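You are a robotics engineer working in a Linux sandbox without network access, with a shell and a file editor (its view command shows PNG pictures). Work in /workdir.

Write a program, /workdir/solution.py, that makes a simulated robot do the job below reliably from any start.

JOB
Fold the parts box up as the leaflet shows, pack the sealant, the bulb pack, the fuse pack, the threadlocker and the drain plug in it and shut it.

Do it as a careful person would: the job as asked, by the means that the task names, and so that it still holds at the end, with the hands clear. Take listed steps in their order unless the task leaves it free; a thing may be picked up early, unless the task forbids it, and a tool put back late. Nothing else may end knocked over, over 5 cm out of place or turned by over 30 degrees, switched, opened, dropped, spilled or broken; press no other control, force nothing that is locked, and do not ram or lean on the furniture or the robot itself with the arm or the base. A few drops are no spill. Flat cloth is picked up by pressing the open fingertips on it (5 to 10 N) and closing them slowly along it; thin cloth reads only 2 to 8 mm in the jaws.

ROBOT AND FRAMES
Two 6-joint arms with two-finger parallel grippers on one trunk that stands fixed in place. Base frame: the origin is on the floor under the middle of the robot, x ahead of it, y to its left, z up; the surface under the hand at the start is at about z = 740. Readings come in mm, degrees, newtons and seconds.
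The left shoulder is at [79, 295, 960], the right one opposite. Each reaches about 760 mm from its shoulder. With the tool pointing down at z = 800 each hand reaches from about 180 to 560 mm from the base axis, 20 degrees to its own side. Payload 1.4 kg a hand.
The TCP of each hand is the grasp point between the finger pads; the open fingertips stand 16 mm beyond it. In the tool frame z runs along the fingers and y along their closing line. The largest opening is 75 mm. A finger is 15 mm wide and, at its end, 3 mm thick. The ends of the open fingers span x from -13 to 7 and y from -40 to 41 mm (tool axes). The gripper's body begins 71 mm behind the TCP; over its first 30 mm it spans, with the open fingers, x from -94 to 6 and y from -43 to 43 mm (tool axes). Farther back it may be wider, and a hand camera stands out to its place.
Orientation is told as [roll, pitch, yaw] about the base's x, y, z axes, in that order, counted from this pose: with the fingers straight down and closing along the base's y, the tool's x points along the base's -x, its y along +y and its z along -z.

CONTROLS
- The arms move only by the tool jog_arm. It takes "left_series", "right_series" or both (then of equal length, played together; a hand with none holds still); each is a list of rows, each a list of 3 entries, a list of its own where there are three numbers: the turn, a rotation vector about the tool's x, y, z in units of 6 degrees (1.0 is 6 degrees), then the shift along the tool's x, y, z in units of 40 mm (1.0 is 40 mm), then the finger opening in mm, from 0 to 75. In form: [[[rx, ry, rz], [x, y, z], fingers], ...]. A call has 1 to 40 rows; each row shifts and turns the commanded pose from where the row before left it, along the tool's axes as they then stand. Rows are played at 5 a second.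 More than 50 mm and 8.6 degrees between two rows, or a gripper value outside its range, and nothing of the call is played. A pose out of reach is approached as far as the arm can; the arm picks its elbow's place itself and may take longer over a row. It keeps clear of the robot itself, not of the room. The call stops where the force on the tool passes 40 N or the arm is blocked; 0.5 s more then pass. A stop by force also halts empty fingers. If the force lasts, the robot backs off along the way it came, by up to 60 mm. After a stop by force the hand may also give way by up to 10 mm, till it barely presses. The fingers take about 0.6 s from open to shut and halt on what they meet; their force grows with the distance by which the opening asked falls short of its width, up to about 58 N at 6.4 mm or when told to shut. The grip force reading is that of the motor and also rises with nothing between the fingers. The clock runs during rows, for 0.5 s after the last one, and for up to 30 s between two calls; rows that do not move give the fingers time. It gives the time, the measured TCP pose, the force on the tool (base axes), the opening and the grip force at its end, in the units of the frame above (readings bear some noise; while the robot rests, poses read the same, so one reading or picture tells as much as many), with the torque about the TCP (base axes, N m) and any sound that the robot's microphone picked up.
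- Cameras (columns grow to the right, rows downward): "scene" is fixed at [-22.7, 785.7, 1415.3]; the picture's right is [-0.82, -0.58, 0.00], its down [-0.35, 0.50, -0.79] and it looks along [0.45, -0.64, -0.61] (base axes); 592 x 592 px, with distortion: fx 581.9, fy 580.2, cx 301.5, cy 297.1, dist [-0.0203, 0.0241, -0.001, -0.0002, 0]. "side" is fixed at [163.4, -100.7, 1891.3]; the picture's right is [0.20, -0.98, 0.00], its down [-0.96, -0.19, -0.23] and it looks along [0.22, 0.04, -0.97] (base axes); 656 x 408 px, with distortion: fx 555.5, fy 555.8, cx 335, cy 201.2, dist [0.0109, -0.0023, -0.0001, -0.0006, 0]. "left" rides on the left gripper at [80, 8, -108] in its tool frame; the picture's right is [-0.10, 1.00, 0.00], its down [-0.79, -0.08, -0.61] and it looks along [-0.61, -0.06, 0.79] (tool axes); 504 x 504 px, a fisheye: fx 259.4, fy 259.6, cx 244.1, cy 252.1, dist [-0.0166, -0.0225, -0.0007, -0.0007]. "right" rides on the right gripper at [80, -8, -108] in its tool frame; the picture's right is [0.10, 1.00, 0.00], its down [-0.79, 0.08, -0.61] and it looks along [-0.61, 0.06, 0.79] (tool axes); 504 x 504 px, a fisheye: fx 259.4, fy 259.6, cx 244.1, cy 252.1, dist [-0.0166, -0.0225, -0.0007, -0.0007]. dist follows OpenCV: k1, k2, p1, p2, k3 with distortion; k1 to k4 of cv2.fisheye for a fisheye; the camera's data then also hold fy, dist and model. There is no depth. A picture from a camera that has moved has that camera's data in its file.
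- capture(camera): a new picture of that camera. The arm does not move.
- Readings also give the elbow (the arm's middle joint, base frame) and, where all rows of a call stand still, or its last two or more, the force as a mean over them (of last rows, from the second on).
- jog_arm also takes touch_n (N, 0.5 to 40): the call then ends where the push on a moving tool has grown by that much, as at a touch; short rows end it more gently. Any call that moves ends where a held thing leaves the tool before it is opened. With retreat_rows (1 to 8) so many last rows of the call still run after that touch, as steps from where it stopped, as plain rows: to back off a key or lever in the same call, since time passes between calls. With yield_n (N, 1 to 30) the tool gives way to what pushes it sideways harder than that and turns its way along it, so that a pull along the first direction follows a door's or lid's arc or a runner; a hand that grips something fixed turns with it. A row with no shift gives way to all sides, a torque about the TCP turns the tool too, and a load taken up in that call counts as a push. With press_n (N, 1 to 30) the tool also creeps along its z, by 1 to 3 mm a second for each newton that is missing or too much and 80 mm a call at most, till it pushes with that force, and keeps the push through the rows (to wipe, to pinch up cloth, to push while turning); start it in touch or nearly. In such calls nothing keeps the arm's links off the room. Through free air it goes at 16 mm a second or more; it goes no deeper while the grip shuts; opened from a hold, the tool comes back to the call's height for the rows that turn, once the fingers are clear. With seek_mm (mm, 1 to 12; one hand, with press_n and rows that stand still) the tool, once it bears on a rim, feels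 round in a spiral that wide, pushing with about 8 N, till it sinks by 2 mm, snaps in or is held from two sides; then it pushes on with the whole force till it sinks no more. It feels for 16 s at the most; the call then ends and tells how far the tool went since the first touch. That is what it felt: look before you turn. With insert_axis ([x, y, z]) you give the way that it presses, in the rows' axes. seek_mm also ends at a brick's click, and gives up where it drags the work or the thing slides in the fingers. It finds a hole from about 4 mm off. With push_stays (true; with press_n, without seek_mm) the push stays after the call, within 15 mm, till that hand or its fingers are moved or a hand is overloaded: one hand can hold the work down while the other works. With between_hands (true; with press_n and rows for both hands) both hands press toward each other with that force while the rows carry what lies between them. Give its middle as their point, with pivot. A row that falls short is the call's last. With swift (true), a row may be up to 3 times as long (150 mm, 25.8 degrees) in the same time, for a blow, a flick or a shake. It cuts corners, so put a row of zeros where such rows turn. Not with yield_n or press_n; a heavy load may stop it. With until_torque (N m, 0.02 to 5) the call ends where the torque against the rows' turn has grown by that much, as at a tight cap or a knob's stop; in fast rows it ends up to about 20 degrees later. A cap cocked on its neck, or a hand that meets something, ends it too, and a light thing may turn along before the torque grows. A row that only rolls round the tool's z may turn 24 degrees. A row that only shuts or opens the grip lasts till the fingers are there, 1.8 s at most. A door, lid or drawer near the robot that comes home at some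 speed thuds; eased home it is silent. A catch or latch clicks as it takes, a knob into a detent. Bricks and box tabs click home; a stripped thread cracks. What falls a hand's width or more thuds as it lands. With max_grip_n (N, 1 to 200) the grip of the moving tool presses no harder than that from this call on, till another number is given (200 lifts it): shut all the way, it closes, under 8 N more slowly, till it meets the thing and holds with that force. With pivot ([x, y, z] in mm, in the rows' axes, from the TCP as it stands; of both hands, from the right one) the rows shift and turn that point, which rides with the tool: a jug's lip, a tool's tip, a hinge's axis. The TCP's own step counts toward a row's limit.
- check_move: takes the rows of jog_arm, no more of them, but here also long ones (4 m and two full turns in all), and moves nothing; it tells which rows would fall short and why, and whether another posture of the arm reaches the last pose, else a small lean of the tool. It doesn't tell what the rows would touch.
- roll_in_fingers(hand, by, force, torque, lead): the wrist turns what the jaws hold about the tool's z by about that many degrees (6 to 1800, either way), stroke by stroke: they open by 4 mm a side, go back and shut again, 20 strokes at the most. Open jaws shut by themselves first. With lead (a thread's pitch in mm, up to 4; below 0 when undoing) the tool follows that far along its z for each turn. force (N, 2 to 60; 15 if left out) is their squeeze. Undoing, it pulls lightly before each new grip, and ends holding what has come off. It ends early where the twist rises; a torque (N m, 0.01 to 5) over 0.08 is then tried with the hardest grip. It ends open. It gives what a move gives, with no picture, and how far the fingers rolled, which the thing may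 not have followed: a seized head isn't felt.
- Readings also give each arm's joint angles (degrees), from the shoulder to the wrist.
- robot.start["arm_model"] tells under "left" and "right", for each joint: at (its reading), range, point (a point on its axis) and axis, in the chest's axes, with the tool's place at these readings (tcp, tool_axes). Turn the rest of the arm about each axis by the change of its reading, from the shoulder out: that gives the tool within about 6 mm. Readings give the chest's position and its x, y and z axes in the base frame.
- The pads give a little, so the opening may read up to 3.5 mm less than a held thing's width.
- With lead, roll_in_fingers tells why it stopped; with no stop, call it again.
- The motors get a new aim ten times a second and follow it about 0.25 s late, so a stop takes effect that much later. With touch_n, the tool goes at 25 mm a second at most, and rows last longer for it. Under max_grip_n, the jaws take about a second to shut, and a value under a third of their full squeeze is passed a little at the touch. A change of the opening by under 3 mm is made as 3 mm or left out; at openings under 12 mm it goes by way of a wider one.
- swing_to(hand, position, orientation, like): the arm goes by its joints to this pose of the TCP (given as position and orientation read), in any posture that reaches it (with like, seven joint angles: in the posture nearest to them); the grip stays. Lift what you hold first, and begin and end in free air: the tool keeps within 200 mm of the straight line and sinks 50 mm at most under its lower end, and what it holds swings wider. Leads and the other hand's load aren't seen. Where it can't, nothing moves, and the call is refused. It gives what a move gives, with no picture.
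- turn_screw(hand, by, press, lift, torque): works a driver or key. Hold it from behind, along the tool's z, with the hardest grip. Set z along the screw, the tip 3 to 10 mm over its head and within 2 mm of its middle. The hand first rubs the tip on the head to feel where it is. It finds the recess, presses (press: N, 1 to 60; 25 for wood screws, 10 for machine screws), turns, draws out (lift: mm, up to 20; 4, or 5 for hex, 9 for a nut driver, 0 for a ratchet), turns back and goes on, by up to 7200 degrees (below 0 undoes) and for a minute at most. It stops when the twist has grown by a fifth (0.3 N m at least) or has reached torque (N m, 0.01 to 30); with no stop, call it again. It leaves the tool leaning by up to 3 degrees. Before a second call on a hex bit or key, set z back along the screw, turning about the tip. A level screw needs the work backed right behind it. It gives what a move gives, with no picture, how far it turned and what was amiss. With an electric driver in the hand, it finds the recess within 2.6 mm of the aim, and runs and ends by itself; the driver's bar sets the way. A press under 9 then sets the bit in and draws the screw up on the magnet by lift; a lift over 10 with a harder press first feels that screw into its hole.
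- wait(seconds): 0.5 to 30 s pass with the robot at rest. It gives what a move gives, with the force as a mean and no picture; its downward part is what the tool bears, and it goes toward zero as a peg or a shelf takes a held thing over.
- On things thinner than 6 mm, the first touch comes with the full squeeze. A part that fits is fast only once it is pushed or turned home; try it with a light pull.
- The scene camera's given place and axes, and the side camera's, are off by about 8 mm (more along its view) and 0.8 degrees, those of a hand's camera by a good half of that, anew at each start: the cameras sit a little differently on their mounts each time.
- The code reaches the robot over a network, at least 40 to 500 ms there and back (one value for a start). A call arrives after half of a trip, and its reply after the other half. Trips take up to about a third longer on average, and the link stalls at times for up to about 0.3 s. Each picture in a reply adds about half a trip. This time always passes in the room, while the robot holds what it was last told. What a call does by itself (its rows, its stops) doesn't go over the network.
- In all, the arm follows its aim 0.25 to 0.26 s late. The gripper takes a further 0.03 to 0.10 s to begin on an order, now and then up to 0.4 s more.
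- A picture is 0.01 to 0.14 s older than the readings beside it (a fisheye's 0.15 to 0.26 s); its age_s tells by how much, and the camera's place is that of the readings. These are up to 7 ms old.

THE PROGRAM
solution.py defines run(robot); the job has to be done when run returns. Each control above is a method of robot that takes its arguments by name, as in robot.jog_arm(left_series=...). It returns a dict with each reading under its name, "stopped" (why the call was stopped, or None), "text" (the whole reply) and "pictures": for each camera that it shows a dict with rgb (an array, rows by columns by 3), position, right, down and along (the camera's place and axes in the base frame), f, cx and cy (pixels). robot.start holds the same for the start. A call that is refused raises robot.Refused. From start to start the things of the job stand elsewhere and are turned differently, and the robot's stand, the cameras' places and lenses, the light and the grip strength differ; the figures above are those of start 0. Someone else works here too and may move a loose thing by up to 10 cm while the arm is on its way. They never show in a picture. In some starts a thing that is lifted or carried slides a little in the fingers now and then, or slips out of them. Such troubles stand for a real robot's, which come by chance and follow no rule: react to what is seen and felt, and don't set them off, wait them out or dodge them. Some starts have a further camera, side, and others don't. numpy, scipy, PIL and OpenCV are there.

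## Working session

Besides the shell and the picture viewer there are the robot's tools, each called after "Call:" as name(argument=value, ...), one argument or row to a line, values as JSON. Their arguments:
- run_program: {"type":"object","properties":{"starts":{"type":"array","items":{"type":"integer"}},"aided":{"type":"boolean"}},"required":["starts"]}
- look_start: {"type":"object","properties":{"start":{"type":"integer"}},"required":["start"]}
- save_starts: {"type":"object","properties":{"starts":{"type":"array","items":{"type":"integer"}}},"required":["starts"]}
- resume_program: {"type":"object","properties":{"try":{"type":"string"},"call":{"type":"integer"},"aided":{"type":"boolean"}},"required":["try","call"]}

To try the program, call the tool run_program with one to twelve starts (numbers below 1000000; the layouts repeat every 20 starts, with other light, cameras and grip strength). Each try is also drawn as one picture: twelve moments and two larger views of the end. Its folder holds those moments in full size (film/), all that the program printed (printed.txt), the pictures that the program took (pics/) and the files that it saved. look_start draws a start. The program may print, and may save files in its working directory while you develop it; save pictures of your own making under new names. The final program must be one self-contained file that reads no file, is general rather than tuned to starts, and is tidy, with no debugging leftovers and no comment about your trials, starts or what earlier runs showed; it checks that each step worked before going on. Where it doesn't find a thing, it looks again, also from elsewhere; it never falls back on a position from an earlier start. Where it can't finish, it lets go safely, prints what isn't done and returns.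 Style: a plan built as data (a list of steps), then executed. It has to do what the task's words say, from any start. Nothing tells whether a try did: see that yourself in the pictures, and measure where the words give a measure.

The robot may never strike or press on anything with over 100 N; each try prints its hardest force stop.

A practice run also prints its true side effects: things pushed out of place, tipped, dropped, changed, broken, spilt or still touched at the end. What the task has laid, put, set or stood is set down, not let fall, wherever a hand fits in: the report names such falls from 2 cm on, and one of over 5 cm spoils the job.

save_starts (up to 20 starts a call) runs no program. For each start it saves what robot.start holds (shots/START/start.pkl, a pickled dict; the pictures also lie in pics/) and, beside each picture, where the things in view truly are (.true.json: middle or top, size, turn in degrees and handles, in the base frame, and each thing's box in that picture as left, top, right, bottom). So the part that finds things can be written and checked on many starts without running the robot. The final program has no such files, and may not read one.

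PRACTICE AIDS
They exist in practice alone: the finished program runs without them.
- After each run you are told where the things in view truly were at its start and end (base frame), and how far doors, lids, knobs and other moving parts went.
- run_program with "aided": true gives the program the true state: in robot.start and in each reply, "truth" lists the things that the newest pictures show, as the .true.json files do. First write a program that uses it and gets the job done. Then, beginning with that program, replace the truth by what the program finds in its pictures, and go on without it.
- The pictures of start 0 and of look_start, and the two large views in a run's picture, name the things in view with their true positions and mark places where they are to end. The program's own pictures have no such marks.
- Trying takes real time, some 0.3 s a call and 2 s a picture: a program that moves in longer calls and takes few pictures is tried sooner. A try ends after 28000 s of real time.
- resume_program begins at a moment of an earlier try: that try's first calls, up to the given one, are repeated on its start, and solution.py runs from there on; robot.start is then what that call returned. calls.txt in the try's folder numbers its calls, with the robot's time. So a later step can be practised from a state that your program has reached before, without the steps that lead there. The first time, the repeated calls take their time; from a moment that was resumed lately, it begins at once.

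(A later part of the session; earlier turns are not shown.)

```bash
cd /workdir && python - <<'EOF'
p='/workdir/src/p6_fold.py';s=open(p).read()
s=s.replace("min(rest + 20, 138 - angle)","min(rest, 138 - angle)")
s=s.replace('''        start = self.box.angles["back wall"]
        self.bench.move(arm, *(self.pushing_lid(wall, 10, 122, 4, 1, 14, -10) for wall in np.linspace(start, 90, 6)), step=14)
        self.bench.move(arm, *(self.pushing_lid(90, lid, 122, 3, 1, 18, -15) for lid in np.linspace(10, 44, 6)[1:]), step=14)
''','''        start, bent = self.box.angles["back wall"], min(40, self.box.angles["lid"])
        self.bench.approach(arm, lambda: self.pushing_lid(start - 3, bent, 132, 22))
        self.bench.move(arm, *(self.pushing_lid(wall, bent, 122, 4, 1, 14, -10) for wall in np.linspace(start, 90, 6)), step=14)
        self.bench.move(arm, *(self.pushing_lid(90, lid, 122, 3, 1, 18, -15) for lid in np.linspace(bent, 44, 6)[1:]), step=14)
''')
s=s.replace("bends the lid a little and lets both rest on the fingers.","bends the lid a little and eases off again.")
s=s.rstrip('\n')+'''

    def stand_clear(self, arm):
        """Leaves the box to itself for a while."""
        self.bench.look_down_on_box(arm)
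        self.hands.robot.wait(seconds=8)


'''
open(p,'w').write(s)
p='/workdir/src/p5_bench.py';s=open(p).read()
s=s.replace('''        x, y = apply(self.box.pose, (0, 40, 0))[:2]
        views, known = [], self.box.pose
        for place in ((x, y * arm.side + 30, 190, -70, 15, 0), (x + 20, y * arm.side + 90, 230, -20, 5, 0)):
            self.go_to(arm, *place)
''','''        views, known = [], self.box.pose
        for aside in (False, True):
            self.look_down_on_box(arm, aside)
''')
s=s.replace('''    def measure(self, arm, spans):''','''    def look_down_on_box(self, arm, aside=False):
        x, y = self.box.pose[:2, 3] * (1, arm.side)
        over = carried(np.c_[placed(self.box.frames(), RIM_PANEL, RIM_POINT), 0 * RIM_PANEL], np.eye(4))[:, 2].max() - TABLE
        place = (x + 10, y + 110, 200, -25, 5, 0) if aside else (x, y + 20, 160, -70, 15, 0)
        self.go_to(arm, np.clip(place[0], 330, 420), np.clip(place[1], -20, 300), max(place[2], over + 40), *place[3:])

    def measure(self, arm, spans):''')
s=s.replace('''carried(np.c_[placed(self.box.frames(), RIM_PANEL, RIM_POINT), 0 * RIM_PANEL], np.eye(4))[:, 2].max()''','''placed(self.box.frames(), RIM_PANEL, RIM_POINT)[:, 2].max()''')
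open(p,'w').write(s)
EOF
cat > src/p8_plan.py <<'EOF'
# ---------------------------------------------------------------- the plan

# How the idle hand holds the box: what takes hold, what lets go, and the arguments of the former.
Hold = namedtuple("Hold", "take free how")
GRIPPING_FRONT = Hold(Folder.grip_front, Folder.ungrip_front, ())
PRESSING_FRONT = Hold(Folder.press_front, Folder.free_front, ())
ON_FLOOR, ON_FRONT_WALL, ON_LID, BESIDE_WINGS, BESIDE_FLAP = (
    Hold(Folder.press_card, Folder.raise_hand, spot) for spot in ((0, 60), (-15, -124, 45), (0, 235), (0, 135, 30), (0, 158, 38)))

# A step of folding: `spans` bounds the creases that are measured after it, `least` has the angles that they
# must then have kept, and `back` tells how many steps to go back if they have not.
Fold = namedtuple("Fold", "title action hand how hold spans least back", defaults=(0,))
Chore = namedtuple("Chore", "title action how", defaults=((),))


def crack(hand, name, **how):
    return Fold(f"break the crease of the {name}", Folder.break_crease, hand, dict(how, name=name), None,
                {name: (-2, 50)}, {name: 10})


def side(end):
    name, ears = f"{end} side", {f"{end} {which} ear": (-70, 10) for which in ("front", "back")}
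    how = dict(name=name, along=-55, yaw=90, pitch=38, peak=156, press=21, dwell=15, opening=56 if end == "far" else 72)
    return Fold(f"fold up the {name}", Folder.fold_over, "front", how, ON_FLOOR, {name: (5, 125)} | ears, {name: 86})


def ear(hand, end, hold, peak, pitch=0):
    name = f"{end} {hand} ear"
    return Fold(f"turn in the {name}", Folder.fold_ear, hand, dict(side=end, end=hand, peak=peak, dwell=3, pitch=pitch), hold,
                {name: (-60, 120), f"{end} side": (70, 115)}, {name: 78})


def wing(end):
    name = f"{end} wing"
    how = dict(name=name, along=25, yaw=-90, pitch=38, peak=162, press=15, dwell=1)
    return Fold(f"fold up the {name}", Folder.fold_over, "back", how, BESIDE_WINGS, {name: (5, 130)}, {name: 90})


ROLLED = {"front wall": (20, 100), "wall top": (0, 100), "inner wall": (0, 100)}
SHUT = {"back wall": (20, 100), "lid": (0, 105)}
PLAN = [
    Chore("look round", "look_round"),
    Chore("make room and bring the blank near", "settle"),
    Fold("break the crease of the inner wall", Folder.break_crease, "front",
         dict(name="wall top", along=-20, yaw=0, pitch=15, reach=57.8, angle=54), None, {"wall top": (-2, 50)}, {"curl": 10}),
    crack("front", "far side", along=-60, yaw=90, pitch=15),
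    crack("front", "near side", along=-60, yaw=90, angle=42),
    crack("back", "far wing", along=10, yaw=-90),
    crack("back", "near wing", along=10, yaw=-90, angle=42),
    crack("back", "flap", along=0, yaw=0),
    side("far"),
    side("near"),
    ear("back", "far", ON_FRONT_WALL, 156, 15),
    ear("back", "near", ON_FRONT_WALL, 156),
    ear("front", "far", ON_LID, 152, 10),
    ear("front", "near", ON_LID, 152),
    Fold("raise the front wall", Folder.raise_front, "front", {}, ON_LID,
         {"front wall": (0, 80), "inner wall": (-10, 45)}, {"front wall": 35}),
    Fold("roll the inner wall over the ears", Folder.roll_front, "front", {}, ON_LID, ROLLED, {"front wall": 80, "curl": 160}),
    Fold("press the tabs home", Folder.press_tabs, "front", {}, ON_LID, ROLLED, {"front wall": 80, "curl": 160}, 1),
    wing("far"),
    wing("near"),
    Fold("fold up the flap", Folder.fold_over, "back",
         dict(name="flap", along=0, yaw=0, pitch=15, peak=120, press=18, dwell=1, roll=-25, opening=30), BESIDE_FLAP,
         {"flap": (5, 110)}, {"flap": 55}),
    *(Chore(f"pack the {name}", "pack", (name,)) for name in KINDS),
    Fold("lift the lid", Folder.lift_lid, "back", {}, GRIPPING_FRONT, {"back wall": (0, 45), "lid": (-15, 20)}, {"back wall": 7}),
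    Fold("fold up the back wall", Folder.raise_back, "back", {}, GRIPPING_FRONT,
         {"back wall": (5, 85), "lid": (-10, 40)}, {"back wall": 28}),
    Fold("shut the lid", Folder.shut_lid, "back", {}, PRESSING_FRONT, SHUT, {"back wall": 82, "lid": 84}),
    Fold("see that it stays shut", Folder.stand_clear, "back", {}, None, SHUT, {"back wall": 82, "lid": 84}, 1),
]


class Job:
    """Works through a plan; each step is checked, and tried again if it did not do."""

    def __init__(self, robot):
        self.bench = Bench(robot)
        self.folder = self.packer = None
        self.holder, self.hold = None, None

    def look_round(self):
        self.bench.survey()
        self.folder = Folder(self.bench)
        self.packer = Packer(self.bench, self.folder.station)

    def settle(self):
        """Brings the box to its station."""
        self.let_go()
        self.packer.make_room()
        for _ in range(3):
            if self.folder.astray() > 8:
                self.folder.slide_to_station()
        if self.folder.astray() > 14:
            raise Trouble("the box does not come to its place")

    def pack(self, name):
        self.let_go()
        self.packer.pack(name)

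    def let_go(self):
        holder, hold = self.holder, self.hold
        self.holder, self.hold = None, None
        if hold:
            hold.free(self.folder, holder)

    def fold(self, step):
        arm = self.folder.arms[step.hand]
        idle = self.bench.hands.other(arm)
        if self.folder.astray() > 24:
            self.settle()
        if (self.holder, self.hold) != (idle, step.hold):
            self.let_go()
            self.bench.go_to(arm if step.hold else idle, *PARKED)
            if step.hold:
                step.hold.take(self.folder, idle, *step.hold.how)
                self.holder, self.hold = idle, step.hold
        step.action(self.folder, arm, **step.how)

    def recover(self):
        """Frees both hands after something has gone wrong."""
        for arm in sorted(self.bench.arms.values(), key=lambda arm: arm is self.holder):
            try:
                self.let_go() if arm is self.holder else self.bench.back_off(arm)
            except Trouble as trouble:
                print(f"The {arm.name} hand is not free yet: {trouble}.")

    def attempt(self, step):
        """Tries a step once and tells whether it is done."""
        try:
            self.fold(step) if isinstance(step, Fold) else getattr(self, step.action)(*step.how)
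        except Trouble as trouble:
            print(f"While trying to {step.title}: {trouble}.")
            self.recover()
            if isinstance(step, Chore):
                return False
        return isinstance(step, Chore) or self.has_kept(step)

    def has_kept(self, step):
        try:
            self.bench.measure(self.folder.arms[step.hand], step.spans)
        except Trouble as trouble:
            print(f"After trying to {step.title}: {trouble}.")
            return False
        angles = self.bench.box.angles | {"curl": self.bench.box.curl}
        return all(angles[name] >= least for name, least in step.least.items())

    def work(self, plan, index=0):
        """Gives the steps that could not be done."""
        failures = [0] * len(plan)
        while index < len(plan) and failures[index] < 4:
            if self.attempt(plan[index]):
                index += 1
            else:
                failures[index] += 1
                index -= getattr(plan[index], "back", 0) * (failures[index] < 4)
        return plan[index:]

    def finish(self):
        self.recover()
        for arm in self.bench.arms.values():
            try:
                self.bench.go_to(arm, *PARKED)
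            except Trouble as trouble:
                print(f"The {arm.name} hand stays where it is: {trouble}.")


def run(robot):
    job = Job(robot)
    left = job.work(PLAN)
    job.finish()
    print("Not done: " + "; ".join(step.title for step in left) if left else "The box is folded, packed and shut.")
EOF
cat > dev/dj.py <<'EOF'
"""development wrapper: logs, truth comparison, resume, dry runs"""
from lib import *
import glob,copy,traceback,time,builtins
import lib
NOTES=[]
def note(*a): NOTES.append(' '.join(str(x) for x in a))
def r1(v): return np.round(v).astype(int).tolist() if np.ndim(v) else int(round(v))
class Tap2(Tap):
    def __init__(s,r): super().__init__(r);s.truth={};s.fresh={};s.base=0;s.clock=0
    def __getattr__(s,n):
        def f(**k):
            r=getattr(s.r,n)(**k);s.clock=r.get('clock',s.clock)
            q={a:b for a,b in r.items() if a!='text'}
            if n=='capture':
                q['pictures']={c:dict(p,rgb=cv2.imencode('.jpg',p['rgb'],[1,97,cv2.IMWRITE_JPEG_SAMPLING_FACTOR,cv2.IMWRITE_JPEG_SAMPLING_FACTOR_444])[1]) for c,p in r['pictures'].items()}
                s.fresh={t['name']:t for t in r.get('truth',[])};s.truth.update(s.fresh)
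            fr=[f'{f.name}:{f.lineno}' for f in traceback.extract_stack() if f.name not in('move','travel','f','play','track','<module>')][-1]
            s.log.append((n,dict(k,at=fr,extra=s.extra() if s.extra else None),q))
            if r.get('heard'): note('   SOUND',s.n,r['heard'])
            if r.get('stopped'): note('   STOP',s.n,fr,r['stopped'][:150])
            return r
        return f
    @property
    def n(s): return s.base+len(s.log)-1
def sees(self,view,spans,f=Bench.sees_box):
    tap=self.hands.robot;fits=[];fb=lib.fit_box
    lib.fit_box=lambda *a,**k:fits.append(fb(*a,**k)) or fits[-1]
    before=Box(self.box.pose,dict(self.box.angles))
    try: ok=f(self,view,spans)
    finally: lib.fit_box=fb
    F=fits[-1];T=Box(self.box.pose);got=truth_into(T,tap.fresh.values());e=F.box.pose[:2,3]-T.pose[:2,3]
    tap.log[-1][1].update(before=before,spans=spans,after=F.box,ok=ok)
    bad=[n for n in got if n in spans or abs(got[n]-F.box.angles[n])>5]
    if spans or not ok or bad or norm(e)>3.5:
        note(f"  #{tap.n} {'ok' if ok else 'NO'} {F.found}/{F.share:.2f}",*(['e',r1(e)] if norm(e)>2.5 else []),*[f"{short(n)}{F.box.angles[n]:.0f}"+(f"({got[n]:.0f})" if n in got else '')+(f"~{F.doubt[n]:.0f}" if F.doubt.get(n,0)>3 else '') for n in HINGED if n in spans or n in bad])
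    return ok
def spot(self,name,views,grid,f=Bench.spot):
    tap=self.hands.robot;q=[];st=lib.search_thing
    lib.search_thing=lambda *a,**k:q.append(st(*a,**k)) or q[-1]
    try: ok=f(self,name,views,grid)
    finally: lib.search_thing=st
    t=tap.truth.get(name);o=f"  #{tap.n} {name[:4]} {q[0][0]:.2f}"
    if ok:
        P=self.things[name];o+=f" at {r1(P[:2,3])}"
        if t: o+=f" e{r1(P[:2,3]-apply(frame(rz(t['yaw']),t['centre']),(KINDS[name].grip,0,0))[:2])} {wrapped(heading(P)-t['yaw'],180) if name!='drain plug' else 0:.0f}"
    elif t: o+=f" MISSED {r1(t['centre'])}"
    if len(views)<3 or not ok: note(o)
    return ok
class DJ(Job):
    def attempt(s,step):
        tap=s.bench.hands.robot;i=PLAN.index(step)
        if not isinstance(tap.r,Fake):
            s.bench.hands.robot=None;hold=s.hold;s.hold=[k for k,v in vars(lib).items() if v is hold and k.isupper()][0] if hold else None
            s.states=None;st=pickle.dumps(s);s.bench.hands.robot=tap;s.hold=hold;STATES[tap.n]=(i,st)
        b=s.bench.box
        note(f"[{i}] @{tap.n} t{tap.clock:.0f} {step.title}",*([r1(b.pose[:2,3]),r1(wrapped(heading(b.pose),180))] if b else []))
        ok=super().attempt(step)
        if step.title=='look round' and ok: note('  stand',r1(s.bench.fixtures[0].pose[:2,3]) if s.bench.fixtures[0].pose is not None else None,'edge',s.bench.table_edge,'station',r1(s.folder.station[:2,3]),{n[:4]:r1(p[:2,3]) for n,p in s.bench.things.items()})
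        if not ok: note('  FAILED');FAILS.append(i)
        return ok
STATES={};FAILS=[]
def dev_run(robot,stop=None,resume=None,plan=None,finish=True):
    Bench.sees_box=sees;Bench.spot=spot;tap=Tap2(robot);index=0
    lib.print=lambda *a:note('  !',*a)
    if resume:
        run,call=resume;index,st=pickle.load(open(glob.glob(f'/workdir/runs/{run}')[0]+'/states.pkl','rb'))[call];job=pickle.loads(st);job.bench.hands.robot=tap
        job.hold=getattr(lib,job.hold) if job.hold else None;tap.base=call
    else: job=DJ(tap)
    b=job.bench
    tap.extra=lambda:dict(arms={h:{k:getattr(a,k) for k in('sent','aim','lean','errors','read','width','opening','told_camera')} for h,a in b.arms.items()},box=b.box and Box(b.box.pose.copy(),dict(b.box.angles)),things=dict(b.things))
    left=None
    try:
        left=job.work(PLAN[:stop],index) if plan is None else plan(job)
        if finish: job.finish()
    except Exception: note(traceback.format_exc()[-900:]);print(NOTES[-1])
    finally:
        open('notes.txt','w').write('\n'.join(NOTES)+'\n');pickle.dump((tap.base,tap.log),open('log2.pkl','wb'));pickle.dump(STATES,open('states.pkl','wb'))
        print('fails',FAILS,'left',left and left[0].title,'t',round(tap.clock))
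EOF
cat > dev/dry2.py <<'EOF'
from dj import *
from gr1 import layout
STANDS={17:(516,-9,-2),9:(558,9,13),1:(573,-84,0),3:(585,-123,5),14:(588,126,-1),0:(600,120,14),16:(600,33,-16),5:(636,150,10),4:(657,0,0),18:(699,0,0),2:(708,0,0),10:(717,0,0)}
EDGE={18:288,2:240,5:240,10:240}
NOM={'wall top':20,'far side':(20,93),'near side':(20,93),'far wing':(20,98),'near wing':(20,98),'flap':(18,67)}
def dry(st,stop=None):
    I=layout(st);r=Fake(st);tap=Tap(r);tap.clock=0;tap.n=0;job=Job(tap);b=job.bench
    def survey():
        t=I['parts box'];P=frame(rz(t['yaw']),[*t['centre'][:2],740])
        if abs(t['yaw'])>90: P=P@np.diag([-1.,1,1,1])
        for a in b.arms.values(): b.go_to(a,*LOOKOUT)
        b.box=Box(P);x,y,w=STANDS.get(st,(720,0,0));b.fixtures=stand_blocks(frame(rz(w),(x,y,740)));b.table_edge=EDGE.get(st,189)
        b.things.update({n:frame(rz(I[n]['yaw']),[*I[n]['centre'][:2],740])@frame(None,KINDS[n].grip*X) for n in KINDS if n in I});checked(b)
    b.survey=survey;b.measure=lambda *a:None;Packer.look_for=lambda *a:None;Packer.check_grip=lambda *a:None;Packer.check_packed=lambda *a:None
    oc=Packer.carry;od=Packer.draw_nearer
    def carry(s,name,c,goal): print('  carry',name[:4],c.arm.name[0],c.pitch,c.roll,r1(s.things[name][:2,3]),'->',r1(goal[:2,3]));return oc(s,name,c,goal)
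    def draw(s,name): a=r1(s.things[name][:2,3]);od(s,name);print('  draw',name[:4],a,r1(s.things[name][:2,3]))
    Packer.carry=carry;Packer.draw_nearer=draw;t=time.time()
    for i,step in enumerate(PLAN[:stop]):
        try:
            if isinstance(step,Chore):
                if step.how and step.how[0] not in b.things: continue
                getattr(job,step.action)(*step.how)
                if i==1: print('==',st,'station',r1(b.box.pose[:2,3]))
                continue
            if step.action is Folder.lift_lid or 1: job.fold(step)
        except Trouble as e: print('  TROUBLE',i,step.title,e,[(f.name,f.lineno) for f in traceback.extract_tb(e.__traceback__)][2:5]);job.recover()
        if isinstance(step,Chore): continue
        A=b.box.angles;n=step.how.get('name')
        if step.action is Folder.break_crease: A[n]=20
        elif step.action is Folder.fold_over:
            A[n]={'flap':67}.get(n,95)
            if 'side' in n: A[n[:-4]+'front ear']=A[n[:-4]+'back ear']=-40
        elif step.action is Folder.fold_ear: A[f"{step.how['side']} {step.how['end']} ear"]=87
        else: A.update({'raise_front':{'front wall':49,'wall top':8,'inner wall':16},'roll_front':dict.fromkeys(ROLLED,90),'lift_lid':{'back wall':15},'raise_back':{'back wall':41,'lid':10},'shut_lid':{'back wall':88,'lid':92,'flap':90}}.get(step.action.__name__,{}))
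    job.finish();Packer.carry=oc;Packer.draw_nearer=od;print('  robot',round(r.t),'cpu',round(time.time()-t))
if __name__=='__main__':
    for st in sys.argv[1:]: dry(int(st))
EOF
python - <<'EOF'
p='/workdir/dev/lib.py';s=open(p).read()
s=s.replace("('box',bench.box.gap(body[:20]),6),","('box',bench.box.gap(body[:20]),6),('stand',bench.gap_to_fixtures(b),8),")
s=s.replace("not in('move','travel','<module>','f')","not in('move','travel','<module>','f','track','approach')")
open(p,'w').write(s)
EOF
cd dev && time python dry2.py 0
```

```text
  carry bulb r 18 0 [421, -202] -> [425, -385]
  carry seal r 18 0 [486, -311] -> [545, -385]
  carry drai l 18 0 [497, 384] -> [500, 430]
  carry fuse r 18 0 [570, -217] -> [560, -460]
== 0 station [372, -38]
  tight right roll_front 1445 {'box': (-4, '')}
  tight right roll_front 1445 {'box': (-5, '')}
  tight right roll_front 1445 {'box': (2, '')}
  carry seal r 18 0 [545, -385] -> [359, 15]
  carry bulb r 18 0 [425, -385] -> [371, -59]
  carry fuse r 12 0 [560, -460] -> [316, -55]
  draw thre [590, 493] [569, 437]
  carry thre l 18 8 [569, 437] -> [423, -33]
  carry drai l 18 0 [500, 430] -> [322, -17]
  tight left shut_lid 1530 {'box': (-11, '')}
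  robot 889 cpu 15
real	0m15.549s
user	0m15.588s
sys	0m0.076s
```

```bash
cd /workdir/dev && (python dry2.py 1 2 3 4 5 6 7 8 9 10 > /tmp/d1.txt 2>&1 &  python dry2.py 11 12 13 14 15 16 17 18 19 > /tmp/d2.txt 2>&1; wait); cat /tmp/d1.txt /tmp/d2.txt | grep -v -E "roll_front [0-9]+ \{'box': \(-?[0-9]+, ''\)\}|shut_lid [0-9]+ \{'box': \(-?[0-9]+, ''\)\}|carry .* [rl] (12|18|24) 0" | cut -c1-190
```

```text
  carry bulb r -12 0 [217, -377] -> [320, -415]
== 1 station [372, -38]
  carry thre l 18 8 [425, 460] -> [423, -33]
  robot 902 cpu 14
== 2 station [372, -38]
  carry fuse r 36 0 [648, -480] -> [560, -475]
  carry thre l 54 8 [440, 430] -> [423, -33]
  tight left carry 1679 {'table': (1, '')}
  tight left carry 1680 {'table': (1, '')}
  tight left carry 1688 {'table': (3, ''), 'box': (0, '')}
  tight left carry 1693 {'table': (3, ''), 'box': (0, '')}
  robot 837 cpu 13
== 3 station [372, -38]
  tight right go_over 1663 {'stand': (7, '')}
  draw fuse [684, -387] [627, -405]
  carry thre l 18 8 [455, 430] -> [423, -33]
  robot 864 cpu 13
== 4 station [372, -38]
  carry thre l 18 8 [320, 430] -> [423, -33]
  robot 856 cpu 13
== 5 station [372, -38]
  draw seal [748, -242] [696, -272]
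  draw seal [696, -272] [636, -274]
  draw seal [636, -274] [576, -277]
  carry fuse r 54 0 [652, -153] -> [560, -385]
  tight right carry 1679 {'table': (-3, '')}
  tight right carry 1680 {'table': (-3, '')}
  tight right carry 1688 {'table': (-3, '')}
  tight right carry 1693 {'table': (-3, '')}
  draw thre [728, 461] [669, 473]
  draw thre [669, 473] [611, 457]
  draw thre [611, 457] [595, 515]
  draw thre [595, 515] [535, 518]
  carry thre l 18 8 [535, 518] -> [423, -33]
  robot 932 cpu 14
== 6 station [372, -38]
  carry fuse r 18 8 [615, -315] -> [316, -55]
  carry thre l 48 8 [374, 477] -> [423, -33]
  robot 818 cpu 13
  carry seal r 0 0 [280, -279] -> [320, -385]
== 7 station [372, -38]
  draw fuse [643, -234] [583, -241]
  carry fuse r 12 -8 [583, -241] -> [316, -55]
  carry thre l 18 8 [290, 505] -> [423, -33]
  robot 844 cpu 12
  carry thre l -6 0 [249, 352] -> [320, 460]
== 8 station [372, -38]
  carry seal r 30 0 [592, -437] -> [359, 15]
  carry fuse r 6 0 [224, -457] -> [316, -55]
  carry thre l 18 8 [320, 460] -> [423, -33]
  robot 830 cpu 13
  carry thre l -12 8 [210, 302] -> [320, 430]
  tight left go_over 1663 {'plate': (14, '')}
== 9 station [346, -38]
  tight right break_crease 1320 {'plate': (5, '')}
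  tight right break_crease 1321 {'plate': (5, '')}
  tight right break_crease 1322 {'plate': (6, '')}
  tight left break_crease 1321 {'stand': (7, '')}
  tight left break_crease 1322 {'stand': (4, '')}
  tight right fold_over 1354 {'plate': (8, '')}
  tight right fold_over 1355 {'plate': (8, '')}
  tight left fold_over 1355 {'stand': (6, '')}
  carry fuse r 6 0 [449, -467] -> [290, -55]
  carry thre l 18 8 [320, 430] -> [397, -33]
  robot 835 cpu 12
== 10 station [372, -38]
  draw fuse [702, -467] [644, -452]
  draw fuse [644, -452] [586, -437]
  carry fuse r 12 -8 [586, -437] -> [316, -55]
  carry thre l 18 8 [530, 430] -> [423, -33]
  carry drai l 36 0 [670, 329] -> [322, -17]
  robot 839 cpu 11
== 11 station [372, -38]
  carry seal r 42 0 [704, -301] -> [359, 15]
  carry fuse r -6 0 [591, -386] -> [316, -55]
  carry thre l 18 8 [335, 460] -> [423, -33]
  robot 818 cpu 12
== 12 station [372, -38]
  carry thre l 18 8 [320, 430] -> [423, -33]
  robot 844 cpu 13
== 13 station [372, -38]
  carry bulb r 30 0 [632, -450] -> [371, -59]
  carry thre l 18 8 [560, 430] -> [423, -33]
  robot 864 cpu 14
== 14 station [372, -38]
  carry thre l 18 8 [290, 505] -> [423, -33]
  robot 886 cpu 16
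== 15 station [372, -38]
  draw bulb [693, -339] [633, -335]
  carry bulb r 30 8 [633, -335] -> [371, -59]
  carry thre l 18 8 [485, 430] -> [423, -33]
  robot 857 cpu 14
  carry seal r 0 0 [285, -258] -> [320, -445]
== 16 station [372, -38]
  carry thre l 18 8 [410, 475] -> [423, -33]
  robot 849 cpu 13
== 17 station [340, -38]
  tight right break_crease 1321 {'stand': (2, '')}
  tight right break_crease 1322 {'stand': (-3, '')}
  tight right break_crease 1320 {'plate': (-1, '')}
  tight right break_crease 1321 {'plate': (-1, '')}
  tight right break_crease 1322 {'plate': (0, '')}
  tight right break_crease 1323 {'plate': (14, '')}
  tight left break_crease 1320 {'plate': (11, '')}
  tight left break_crease 1321 {'plate': (11, '')}
  tight left break_crease 1322 {'plate': (12, '')}
  tight right fold_over 1355 {'stand': (2, '')}
  tight right fold_over 1354 {'plate': (2, '')}
  tight right fold_over 1355 {'plate': (2, '')}
  tight right fold_ear 1383 {'plate': (13, '')}
  tight left fold_over 1354 {'plate': (14, '')}
  tight left fold_over 1355 {'plate': (14, '')}
  carry fuse r 0 0 [357, -486] -> [284, -55]
  carry thre l 18 8 [515, 430] -> [391, -33]
  robot 880 cpu 14
== 18 station [392, 38]
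  tight right fold_ear 1387 {'joint': (1, [36, 74, 29, 82, 104, 102])}
  draw fuse [667, -386] [608, -378]
  carry fuse r 12 8 [608, -378] -> [336, 55]
  draw thre [652, 362] [601, 331]
  carry thre l 18 8 [601, 331] -> [443, 33]
  robot 837 cpu 12
== 19 station [372, -38]
  carry thre l 18 8 [380, 430] -> [423, -33]
  carry drai l 36 0 [683, 219] -> [322, -17]
  robot 809 cpu 11
```

```bash
cd /workdir && python - <<'EOF'
p='/workdir/src/p7_pack.py';s=open(p).read()
s=s.replace('''            gap = min(self.box.gap(balls[:HAND_BALL_COUNT]), self.bench.gap_to_things(balls[:HAND_BALL_COUNT], name))
''','''            gap = min(self.box.gap(balls[:HAND_BALL_COUNT]), self.bench.gap_to_things(balls[:HAND_BALL_COUNT], name))
''')
s=s.replace('''            return min(25, bench.gap_to_things(balls, name), bench.gap_to_fixtures(balls), 3 * self.box.gap(balls),
                       3 * ease(shifted(hand, shift)), balls[:, 0].min() - bench.table_edge)''','''            return min(12, bench.gap_to_things(balls, name), bench.gap_to_fixtures(balls), 3 * self.box.gap(balls),
                       12 + ease(shifted(hand, shift)), balls[:, 0].min() - bench.table_edge, 560 - abs(balls[:, 1]).max())''')
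open(p,'w').write(s)
p='/workdir/src/p5_bench.py';s=open(p).read()
s=s.replace('''        return min(2 * margin - 8, gap_to_block(balls, *CHEST_PLATE) - 16, self.gap_to_fixtures(balls) - 8)''','''        lowest = (balls[:, 2] - balls[:, 3])[FINGER_BALL_COUNT:].min() - TABLE
        return min(2 * margin - 8, gap_to_block(balls, *CHEST_PLATE) - 16, self.gap_to_fixtures(balls) - 8, lowest - 10)''')
s=s.replace("and off the chest and the fixtures (below","and off chest, fixtures and table (below")
open(p,'w').write(s)
EOF
cd dev && cat > t1.py <<'EOF'
from dj import *
r=Fake(0);b=Bench(r)
for a in b.arms.values(): a.read=a.reach(hand_pose((330,330*a.side,940)))[0]
ang=dict.fromkeys(HINGED,90.)|{'back wall':0,'lid':0,'flap':67,'far wing':98,'near wing':98}
b.fixtures=stand_blocks(frame(None,(600,0,740)))
for mir in (0,1):
  st=(MIRROR if mir else np.eye(4))@frame(None,(372,-38,740));b.box=Box(st,ang);b.things={};P=Packer(b,st)
  for n in KINDS:
    arm=b.arms['left' if n in('threadlocker','drain plug') else 'right']
    print(mir,n[:4],[r1(P.grip(arm,n,P.slot(n),p,0)[0]) for p in range(-12,55,6)])
    if n=='threadlocker':
      for yaw in (0,180):
        h=P.slot(n)@hand_pose(13*Z,yaw,18,0,PAD);q,m=arm.reach(h);B=arm.balls_at(q,41)[:HAND_BALL_COUNT];print('   ',r1(q),r1(m),r1(arm.reach(shifted(h,83*Z))[0]),r1(b.box.gap(B)),r1(b.gap_to_things(B)))
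    b.things[n]=P.slot(n)
EOF
python t1.py
```

```text
0 seal [-1, 11, 9, 10, 11, 12, 12, 13, 7, -1, -8, -12]
0 bulb [13, 11, 9, 10, 11, 12, 12, 13, 13, 14, 6, -10]
0 fuse [13, 11, 9, 10, 11, 6, -3, -11, -17, -20, -21, -26]
0 thre [-23, -26, -29, 9, 9, 9, 9, 8, 7, 7, 6, -10]
    [44, 70, 43, 79, 103, 135] -17 [44, 71, 24, 99, 103, 135] 4 4
    [41, 56, 72, 40, 77, -47] 43 [41, 49, 64, 54, 77, -47] 4 4
0 drai [-3, 11, 9, 10, 11, 12, 12, 13, 10, 6, 2, -10]
1 seal [-1, 11, 9, 10, 11, 12, 12, 13, 7, -1, -8, -12]
1 bulb [-37, -40, 9, 10, 11, 12, 12, 13, 13, 14, 6, -10]
1 fuse [9, 11, 9, 10, 11, 6, -3, -11, -17, -20, -21, -26]
1 thre [-2, 9, 9, 9, 9, 9, 9, 8, 7, 7, 6, -10]
    [35, 47, 88, 34, 75, -54] 54 [35, 40, 81, 49, 75, -54] 4 4
    [38, 57, 70, 65, 104, 129] -11 [38, 50, 62, 79, 104, 129] 4 4
1 drai [-1, 6, 9, 10, 11, 12, 12, 13, 13, 14, 6, -10]
```

```bash
cd /workdir && sed -i "s/'roll_front':dict.fromkeys(ROLLED,90)/'roll_front':dict.fromkeys([*ROLLED,'far side','near side'],90)/" dev/dry2.py && cp solution.py dev/survey_run.py && cat > solution.py <<'EOF'
import sys; sys.path.insert(0,'/workdir/dev')
from dj import *
def run(robot): dev_run(robot)
EOF
```

```text
(no output)
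```

Call:
run_program(
  starts=[0,1,2,17],
  aided=true,
)

```text
start 0: the program ran to its end; ended at 233 s after 106 calls; force stops 0; side effects: none; picture: runs/061_start0/film.png
truly, at the start (base frame, mm): parts box middle [379.0, 64.0, 741.0], turned 3.0 degrees; sealant middle [486.0, -311.0, 751.0], turned 105.0 degrees; parts box inside top [379.0, 66.0, 743.0], turned 3.0 degrees; bulb pack middle [421.0, -202.0, 751.0], turned 12.0 degrees; fuse pack middle [570.0, -217.0, 749.0], turned -45.0 degrees; threadlocker middle [595.0, 478.0, 750.0], turned -70.0 degrees; drain plug middle [497.0, 384.0, 751.0], turned 11.0 degrees; parts box back wall middle [373.0, 172.0, 741.0], turned to -0.0 degrees (shut 90.0, open 0.0); parts box lid middle [367.0, 275.0, 741.0], turned to 0.0 degrees (shut 90.0, open 0.0); parts box left lid wing middle [250.0, 272.0, 741.0], turned to 0.0 degrees (shut 90.0, open 0.0); parts box left back ear middle [245.0, 164.0, 741.0], turned to 0.0 degrees (shut 90.0, open 0.0); parts box lid flap middle [362.0, 373.0, 741.0], turned to 0.0 degrees (shut 90.0, open 0.0); parts box right lid wing middle [484.0, 285.0, 741.0], turned to 0.0 degrees (shut 90.0, open 0.0); parts box right back ear middle [501.0, 179.0, 741.0], turned to 0.0 degrees (shut 90.0, open 0.0); parts box left side middle [251.0, 57.0, 741.0], turned to 0.0 degrees (shut 90.0, open 0.0); parts box right side middle [507.0, 71.0, 741.0], turned to 0.0 degrees (shut 90.0, open 0.0)
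truly, at the end (base frame, mm): parts box middle [379.0, 64.0, 741.0], turned 3.0 degrees; sealant middle [541.0, -382.0, 751.0], turned -179.0 degrees; parts box inside top [379.0, 66.0, 743.0], turned 3.0 degrees; bulb pack middle [422.0, -382.0, 751.0], turned 1.0 degrees; fuse pack middle [570.0, -217.0, 749.0], turned -45.0 degrees; threadlocker middle [595.0, 478.0, 750.0], turned -70.0 degrees; drain plug middle [497.0, 426.0, 751.0], turned 8.0 degrees; parts box lid flap middle [362.0, 373.0, 741.0], turned to 0.0 degrees (shut 90.0, open 0.0); parts box lid middle [367.0, 275.0, 741.0], turned to 0.0 degrees (shut 90.0, open 0.0); parts box left lid wing middle [250.0, 272.0, 741.0], turned to 0.0 degrees (shut 90.0, open 0.0); parts box back wall middle [373.0, 172.0, 741.0], turned to -0.0 degrees (shut 90.0, open 0.0); parts box right lid wing middle [484.0, 285.0, 741.0], turned to 0.0 degrees (shut 90.0, open 0.0); parts box left back ear middle [245.0, 164.0, 741.0], turned to 0.0 degrees (shut 90.0, open 0.0); parts box right back ear middle [501.0, 179.0, 741.0], turned to 0.0 degrees (shut 90.0, open 0.0); parts box inner wall middle [388.0, -103.0, 741.0], turned to -0.0 degrees (shut 90.0, open 0.0); parts box wall top middle [387.0, -74.0, 741.0], turned to -0.0 degrees (shut 90.0, open 0.0)
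truly, parts that move: parts box back wall turns from 90 (shut) to 0 (open) degrees: -0 at the start, -0 to -0 on the way, -0 at the end; parts box lid turns from 90 (shut) to 0 (open) degrees: 0 at the start, 0 to 0 on the way, 0 at the end; parts box left lid wing turns from 90 (shut) to 0 (open) degrees: 0 at the start, 0 to 0 on the way, 0 at the end; parts box left back ear turns from 90 (shut) to 0 (open) degrees: 0 at the start, 0 to 0 on the way, 0 at the end; parts box lid flap turns from 90 (shut) to 0 (open) degrees: 0 at the start, 0 to 0 on the way, 0 at the end; parts box right lid wing turns from 90 (shut) to 0 (open) degrees: 0 at the start, 0 to 0 on the way, 0 at the end; parts box right back ear turns from 90 (shut) to 0 (open) degrees: 0 at the start, 0 to 0 on the way, 0 at the end; parts box left side turns from 90 (shut) to 0 (open) degrees: 0 at the start, 0 to 0 on the way, 0 at the end
fails [1, 1, 1, 1] left make room and bring the blank near t 233

start 1: the program ran to its end; ended at 207 s after 94 calls; force stops 0; side effects: none; picture: runs/061_start1/film.png
truly, at the start (base frame, mm): parts box middle [320.0, -111.0, 741.0], turned 9.0 degrees; sealant middle [536.0, -402.0, 751.0], turned 80.0 degrees; parts box inside top [320.0, -110.0, 743.0], turned 9.0 degrees; bulb pack middle [217.0, -377.0, 751.0], turned 62.0 degrees; fuse pack middle [498.0, -258.0, 749.0], turned -137.0 degrees; threadlocker middle [394.0, 454.0, 750.0], turned 131.0 degrees; drain plug middle [405.0, 257.0, 751.0], turned -119.0 degrees; parts box lid middle [286.0, 97.0, 741.0], turned to 0.0 degrees (shut 90.0, open 0.0); parts box back wall middle [302.0, -5.0, 741.0], turned to -0.0 degrees (shut 90.0, open 0.0); parts box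 left lid wing middle [169.0, 81.0, 741.0], turned to 0.0 degrees (shut 90.0, open 0.0); parts box front wall middle [337.0, -218.0, 741.0], turned to -0.0 degrees (shut 90.0, open 0.0); parts box left back ear middle [176.0, -26.0, 741.0], turned to 0.0 degrees (shut 90.0, open 0.0); parts box lid flap middle [270.0, 194.0, 741.0], turned to 0.0 degrees (shut 90.0, open 0.0); parts box wall top middle [342.0, -248.0, 741.0], turned to -0.0 degrees (shut 90.0, open 0.0); parts box right lid wing middle [401.0, 119.0, 741.0], turned to 0.0 degrees (shut 90.0, open 0.0); parts box left front ear middle [211.0, -238.0, 741.0], turned to -0.0 degrees (shut 90.0, open 0.0)
truly, at the end (base frame, mm): parts box middle [320.0, -111.0, 741.0], turned 9.0 degrees; sealant middle [536.0, -402.0, 751.0], turned 80.0 degrees; parts box inside top [320.0, -110.0, 743.0], turned 9.0 degrees; bulb pack middle [217.0, -377.0, 751.0], turned 62.0 degrees; fuse pack middle [498.0, -258.0, 749.0], turned -137.0 degrees; threadlocker middle [406.0, 458.0, 750.0], turned -179.0 degrees; drain plug middle [348.0, 412.0, 751.0], turned -59.0 degrees; parts box inner wall middle [347.0, -277.0, 741.0], turned to -0.0 degrees (shut 90.0, open 0.0); parts box wall top middle [342.0, -248.0, 741.0], turned to -0.0 degrees (shut 90.0, open 0.0); parts box front wall middle [337.0, -218.0, 741.0], turned to -0.0 degrees (shut 90.0, open 0.0); parts box left front ear middle [211.0, -238.0, 741.0], turned to -0.0 degrees (shut 90.0, open 0.0); parts box lid flap middle [270.0, 194.0, 741.0], turned to 0.0 degrees (shut 90.0, open 0.0); parts box right front ear middle [463.0, -197.0, 741.0], turned to -0.0 degrees (shut 90.0, open 0.0); parts box right lid wing middle [401.0, 119.0, 741.0], turned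 to 0.0 degrees (shut 90.0, open 0.0); parts box lid middle [286.0, 97.0, 741.0], turned to 0.0 degrees (shut 90.0, open 0.0); parts box left side middle [193.0, -132.0, 741.0], turned to 0.0 degrees (shut 90.0, open 0.0)
truly, parts that move: parts box lid turns from 90 (shut) to 0 (open) degrees: 0 at the start, 0 to 0 on the way, 0 at the end; parts box back wall turns from 90 (shut) to 0 (open) degrees: -0 at the start, -0 to -0 on the way, -0 at the end; parts box left lid wing turns from 90 (shut) to 0 (open) degrees: 0 at the start, 0 to 0 on the way, 0 at the end; parts box front wall turns from 90 (shut) to 0 (open) degrees: -0 at the start, -0 to -0 on the way, -0 at the end; parts box left back ear turns from 90 (shut) to 0 (open) degrees: 0 at the start, 0 to 0 on the way, 0 at the end; parts box lid flap turns from 90 (shut) to 0 (open) degrees: 0 at the start, 0 to 0 on the way, 0 at the end; parts box wall top turns from 90 (shut) to 0 (open) degrees: -0 at the start, -0 to -0 on the way, -0 at the end; parts box right lid wing turns from 90 (shut) to 0 (open) degrees: 0 at the start, 0 to 0 on the way, 0 at the end
fails [1, 1, 1, 1] left make room and bring the blank near t 207

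start 2: the program ran to its end; ended at 301 s after 152 calls; force stops 0; side effects: none; picture: runs/061_start2/film.png
truly, at the start (base frame, mm): parts box middle [470.0, -123.0, 741.0], turned 19.0 degrees; sealant middle [541.0, -396.0, 751.0], turned 0.0 degrees; parts box inside top [469.0, -122.0, 743.0], turned 19.0 degrees; bulb pack middle [395.0, -419.0, 751.0], turned 130.0 degrees; fuse pack middle [648.0, -480.0, 749.0], turned -171.0 degrees; threadlocker middle [433.0, 400.0, 750.0], turned 143.0 degrees; drain plug middle [523.0, 240.0, 751.0], turned -11.0 degrees; parts box lid flap middle [371.0, 170.0, 741.0], turned to 0.0 degrees (shut 90.0, open 0.0); parts box left front ear middle [383.0, -266.0, 741.0], turned to -0.0 degrees (shut 90.0, open 0.0); parts box lid middle [402.0, 77.0, 741.0], turned to 0.0 degrees (shut 90.0, open 0.0); parts box right lid wing middle [513.0, 118.0, 741.0], turned to 0.0 degrees (shut 90.0, open 0.0); parts box left lid wing middle [290.0, 43.0, 741.0], turned to 0.0 degrees (shut 90.0, open 0.0); parts box inner wall middle [523.0, -282.0, 741.0], turned to -0.0 degrees (shut 90.0, open 0.0)
truly, at the end (base frame, mm): parts box middle [368.0, -37.0, 742.0], turned -1.0 degrees; sealant middle [541.0, -396.0, 751.0], turned 0.0 degrees; parts box inside top [368.0, -35.0, 743.0], turned -1.0 degrees; bulb pack middle [395.0, -419.0, 751.0], turned 130.0 degrees; fuse pack middle [648.0, -480.0, 749.0], turned -171.0 degrees; threadlocker middle [419.0, 427.0, 750.0], turned -180.0 degrees; drain plug middle [524.0, 412.0, 751.0], turned -35.0 degrees; parts box lid flap middle [375.0, 273.0, 741.0], turned to 0.0 degrees (shut 90.0, open 0.0); parts box inner wall middle [364.0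, -203.0, 751.0], turned to 13.8 degrees (shut 90.0, open 0.0); parts box wall top middle [365.0, -175.0, 742.0], turned to 5.3 degrees (shut 90.0, open 0.0); parts box lid middle [373.0, 174.0, 741.0], turned to 0.0 degrees (shut 90.0, open 0.0); parts box left lid wing middle [256.0, 180.0, 742.0], turned to 0.0 degrees (shut 90.0, open 0.0); parts box front wall middle [366.0, -145.0, 742.0], turned to 0.1 degrees (shut 90.0, open 0.0); parts box left front ear middle [238.0, -141.0, 742.0], turned to 0.0 degrees (shut 90.0, open 0.0); parts box right lid wing middle [490.0, 175.0, 742.0], turned to 0.0 degrees (shut 90.0, open 0.0); parts box right front ear middle [493.0, -147.0, 749.0], turned to 0.0 degrees (shut 90.0, open 0.0)
truly, parts that move: parts box lid flap turns from 90 (shut) to 0 (open) degrees: 0 at the start, 0 to 0 on the way, 0 at the end; parts box left front ear turns from 90 (shut) to 0 (open) degrees: -0 at the start, -0 to -0 on the way, 0 at the end; parts box lid turns from 90 (shut) to 0 (open) degrees: 0 at the start, 0 to 0 on the way, 0 at the end; parts box right lid wing turns from 90 (shut) to 0 (open) degrees: 0 at the start, 0 to 0 on the way, 0 at the end; parts box left lid wing turns from 90 (shut) to 0 (open) degrees: 0 at the start, 0 to 0 on the way, 0 at the end; parts box inner wall turns from 90 (shut) to 0 (open) degrees: -0 at the start, -0 to 38.8 on the way, 13.8 at the end; parts box left side turns from 90 (shut) to 0 (open) degrees: 0 at the start, 0 to 0 on the way, 0 at the end; parts box wall top turns from 90 (shut) to 0 (open) degrees: -0 at the start, -0.1 to 18.6 on the way, 5.3 at the end
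fails [3, 3, 4, 4, 4, 4] left break the crease of the near side t 301

start 17: the program ran to its end; ended at 348 s after 153 calls; force stops 0; side effects: none; picture: runs/061_start17/film.png
truly, at the start (base frame, mm): parts box middle [295.0, -48.0, 741.0], turned -8.0 degrees; sealant middle [353.0, -336.0, 751.0], turned -135.0 degrees; parts box inside top [296.0, -46.0, 743.0], turned -8.0 degrees; bulb pack middle [533.0, -303.0, 751.0], turned -48.0 degrees; fuse pack middle [357.0, -486.0, 749.0], turned 144.0 degrees; threadlocker middle [535.0, 301.0, 750.0], turned -25.0 degrees; drain plug middle [369.0, 314.0, 751.0], turned 178.0 degrees; parts box back wall middle [311.0, 59.0, 741.0], turned to -0.0 degrees (shut 90.0, open 0.0); parts box left back ear middle [184.0, 77.0, 741.0], turned to 0.0 degrees (shut 90.0, open 0.0); parts box lid middle [326.0, 161.0, 741.0], turned to 0.0 degrees (shut 90.0, open 0.0); parts box left side middle [168.0, -29.0, 741.0], turned to 0.0 degrees (shut 90.0, open 0.0); parts box left lid wing middle [210.0, 181.0, 741.0], turned to 0.0 degrees (shut 90.0, open 0.0); parts box right back ear middle [438.0, 40.0, 741.0], turned to 0.0 degrees (shut 90.0, open 0.0); parts box inner wall middle [271.0, -214.0, 741.0], turned to -0.0 degrees (shut 90.0, open 0.0); parts box wall top middle [275.0, -185.0, 741.0], turned to -0.0 degrees (shut 90.0, open 0.0); parts box right side middle [422.0, -67.0, 741.0], turned to 0.0 degrees (shut 90.0, open 0.0)
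truly, at the end (base frame, mm): parts box middle [343.0, -37.0, 742.0], turned 0.0 degrees; sealant middle [349.0, -384.0, 751.0], turned 180.0 degrees; parts box inside top [343.0, -35.0, 743.0], turned 0.0 degrees; bulb pack middle [528.0, -382.0, 751.0], turned 0.0 degrees; fuse pack middle [357.0, -486.0, 749.0], turned 144.0 degrees; threadlocker middle [529.0, 430.0, 750.0], turned 1.0 degrees; drain plug middle [362.0, 412.0, 751.0], turned 59.0 degrees; parts box lid flap middle [343.0, 273.0, 742.0], turned to 0.0 degrees (shut 90.0, open 0.0); parts box inner wall middle [344.0, -203.0, 751.0], turned to 14.7 degrees (shut 90.0, open 0.0); parts box wall top middle [344.0, -175.0, 742.0], turned to 4.1 degrees (shut 90.0, open 0.0); parts box lid middle [343.0, 174.0, 741.0], turned to 0.0 degrees (shut 90.0, open 0.0); parts box front wall middle [344.0, -145.0, 742.0], turned to 0.1 degrees (shut 90.0, open 0.0); parts box left lid wing middle [226.0, 178.0, 742.0], turned to 0.0 degrees (shut 90.0, open 0.0); parts box right lid wing middle [460.0, 178.0, 742.0], turned to 0.0 degrees (shut 90.0, open 0.0); parts box left front ear middle [216.0, -145.0, 742.0], turned to 0.0 degrees (shut 90.0, open 0.0); parts box right front ear middle [470.0, -144.0, 750.0], turned to 0.0 degrees (shut 90.0, open 0.0)
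truly, parts that move: parts box back wall turns from 90 (shut) to 0 (open) degrees: -0 at the start, -0 to -0 on the way, -0 at the end; parts box left back ear turns from 90 (shut) to 0 (open) degrees: 0 at the start, 0 to 0.1 on the way, 0.1 at the end; parts box lid turns from 90 (shut) to 0 (open) degrees: 0 at the start, 0 to 0 on the way, 0 at the end; parts box left side turns from 90 (shut) to 0 (open) degrees: 0 at the start, 0 to 0 on the way, 0 at the end; parts box left lid wing turns from 90 (shut) to 0 (open) degrees: 0 at the start, 0 to 0 on the way, 0 at the end; parts box right back ear turns from 90 (shut) to 0 (open) degrees: 0 at the start, 0 to 0 on the way, 0 at the end; parts box inner wall turns from 90 (shut) to 0 (open) degrees: -0 at the start, -0 to 40.1 on the way, 14.7 at the end; parts box wall top turns from 90 (shut) to 0 (open) degrees: -0 at the start, -0.1 to 16.6 on the way, 4.1 at the end
fails [4, 4, 4, 4] left break the crease of the near side t 348
```

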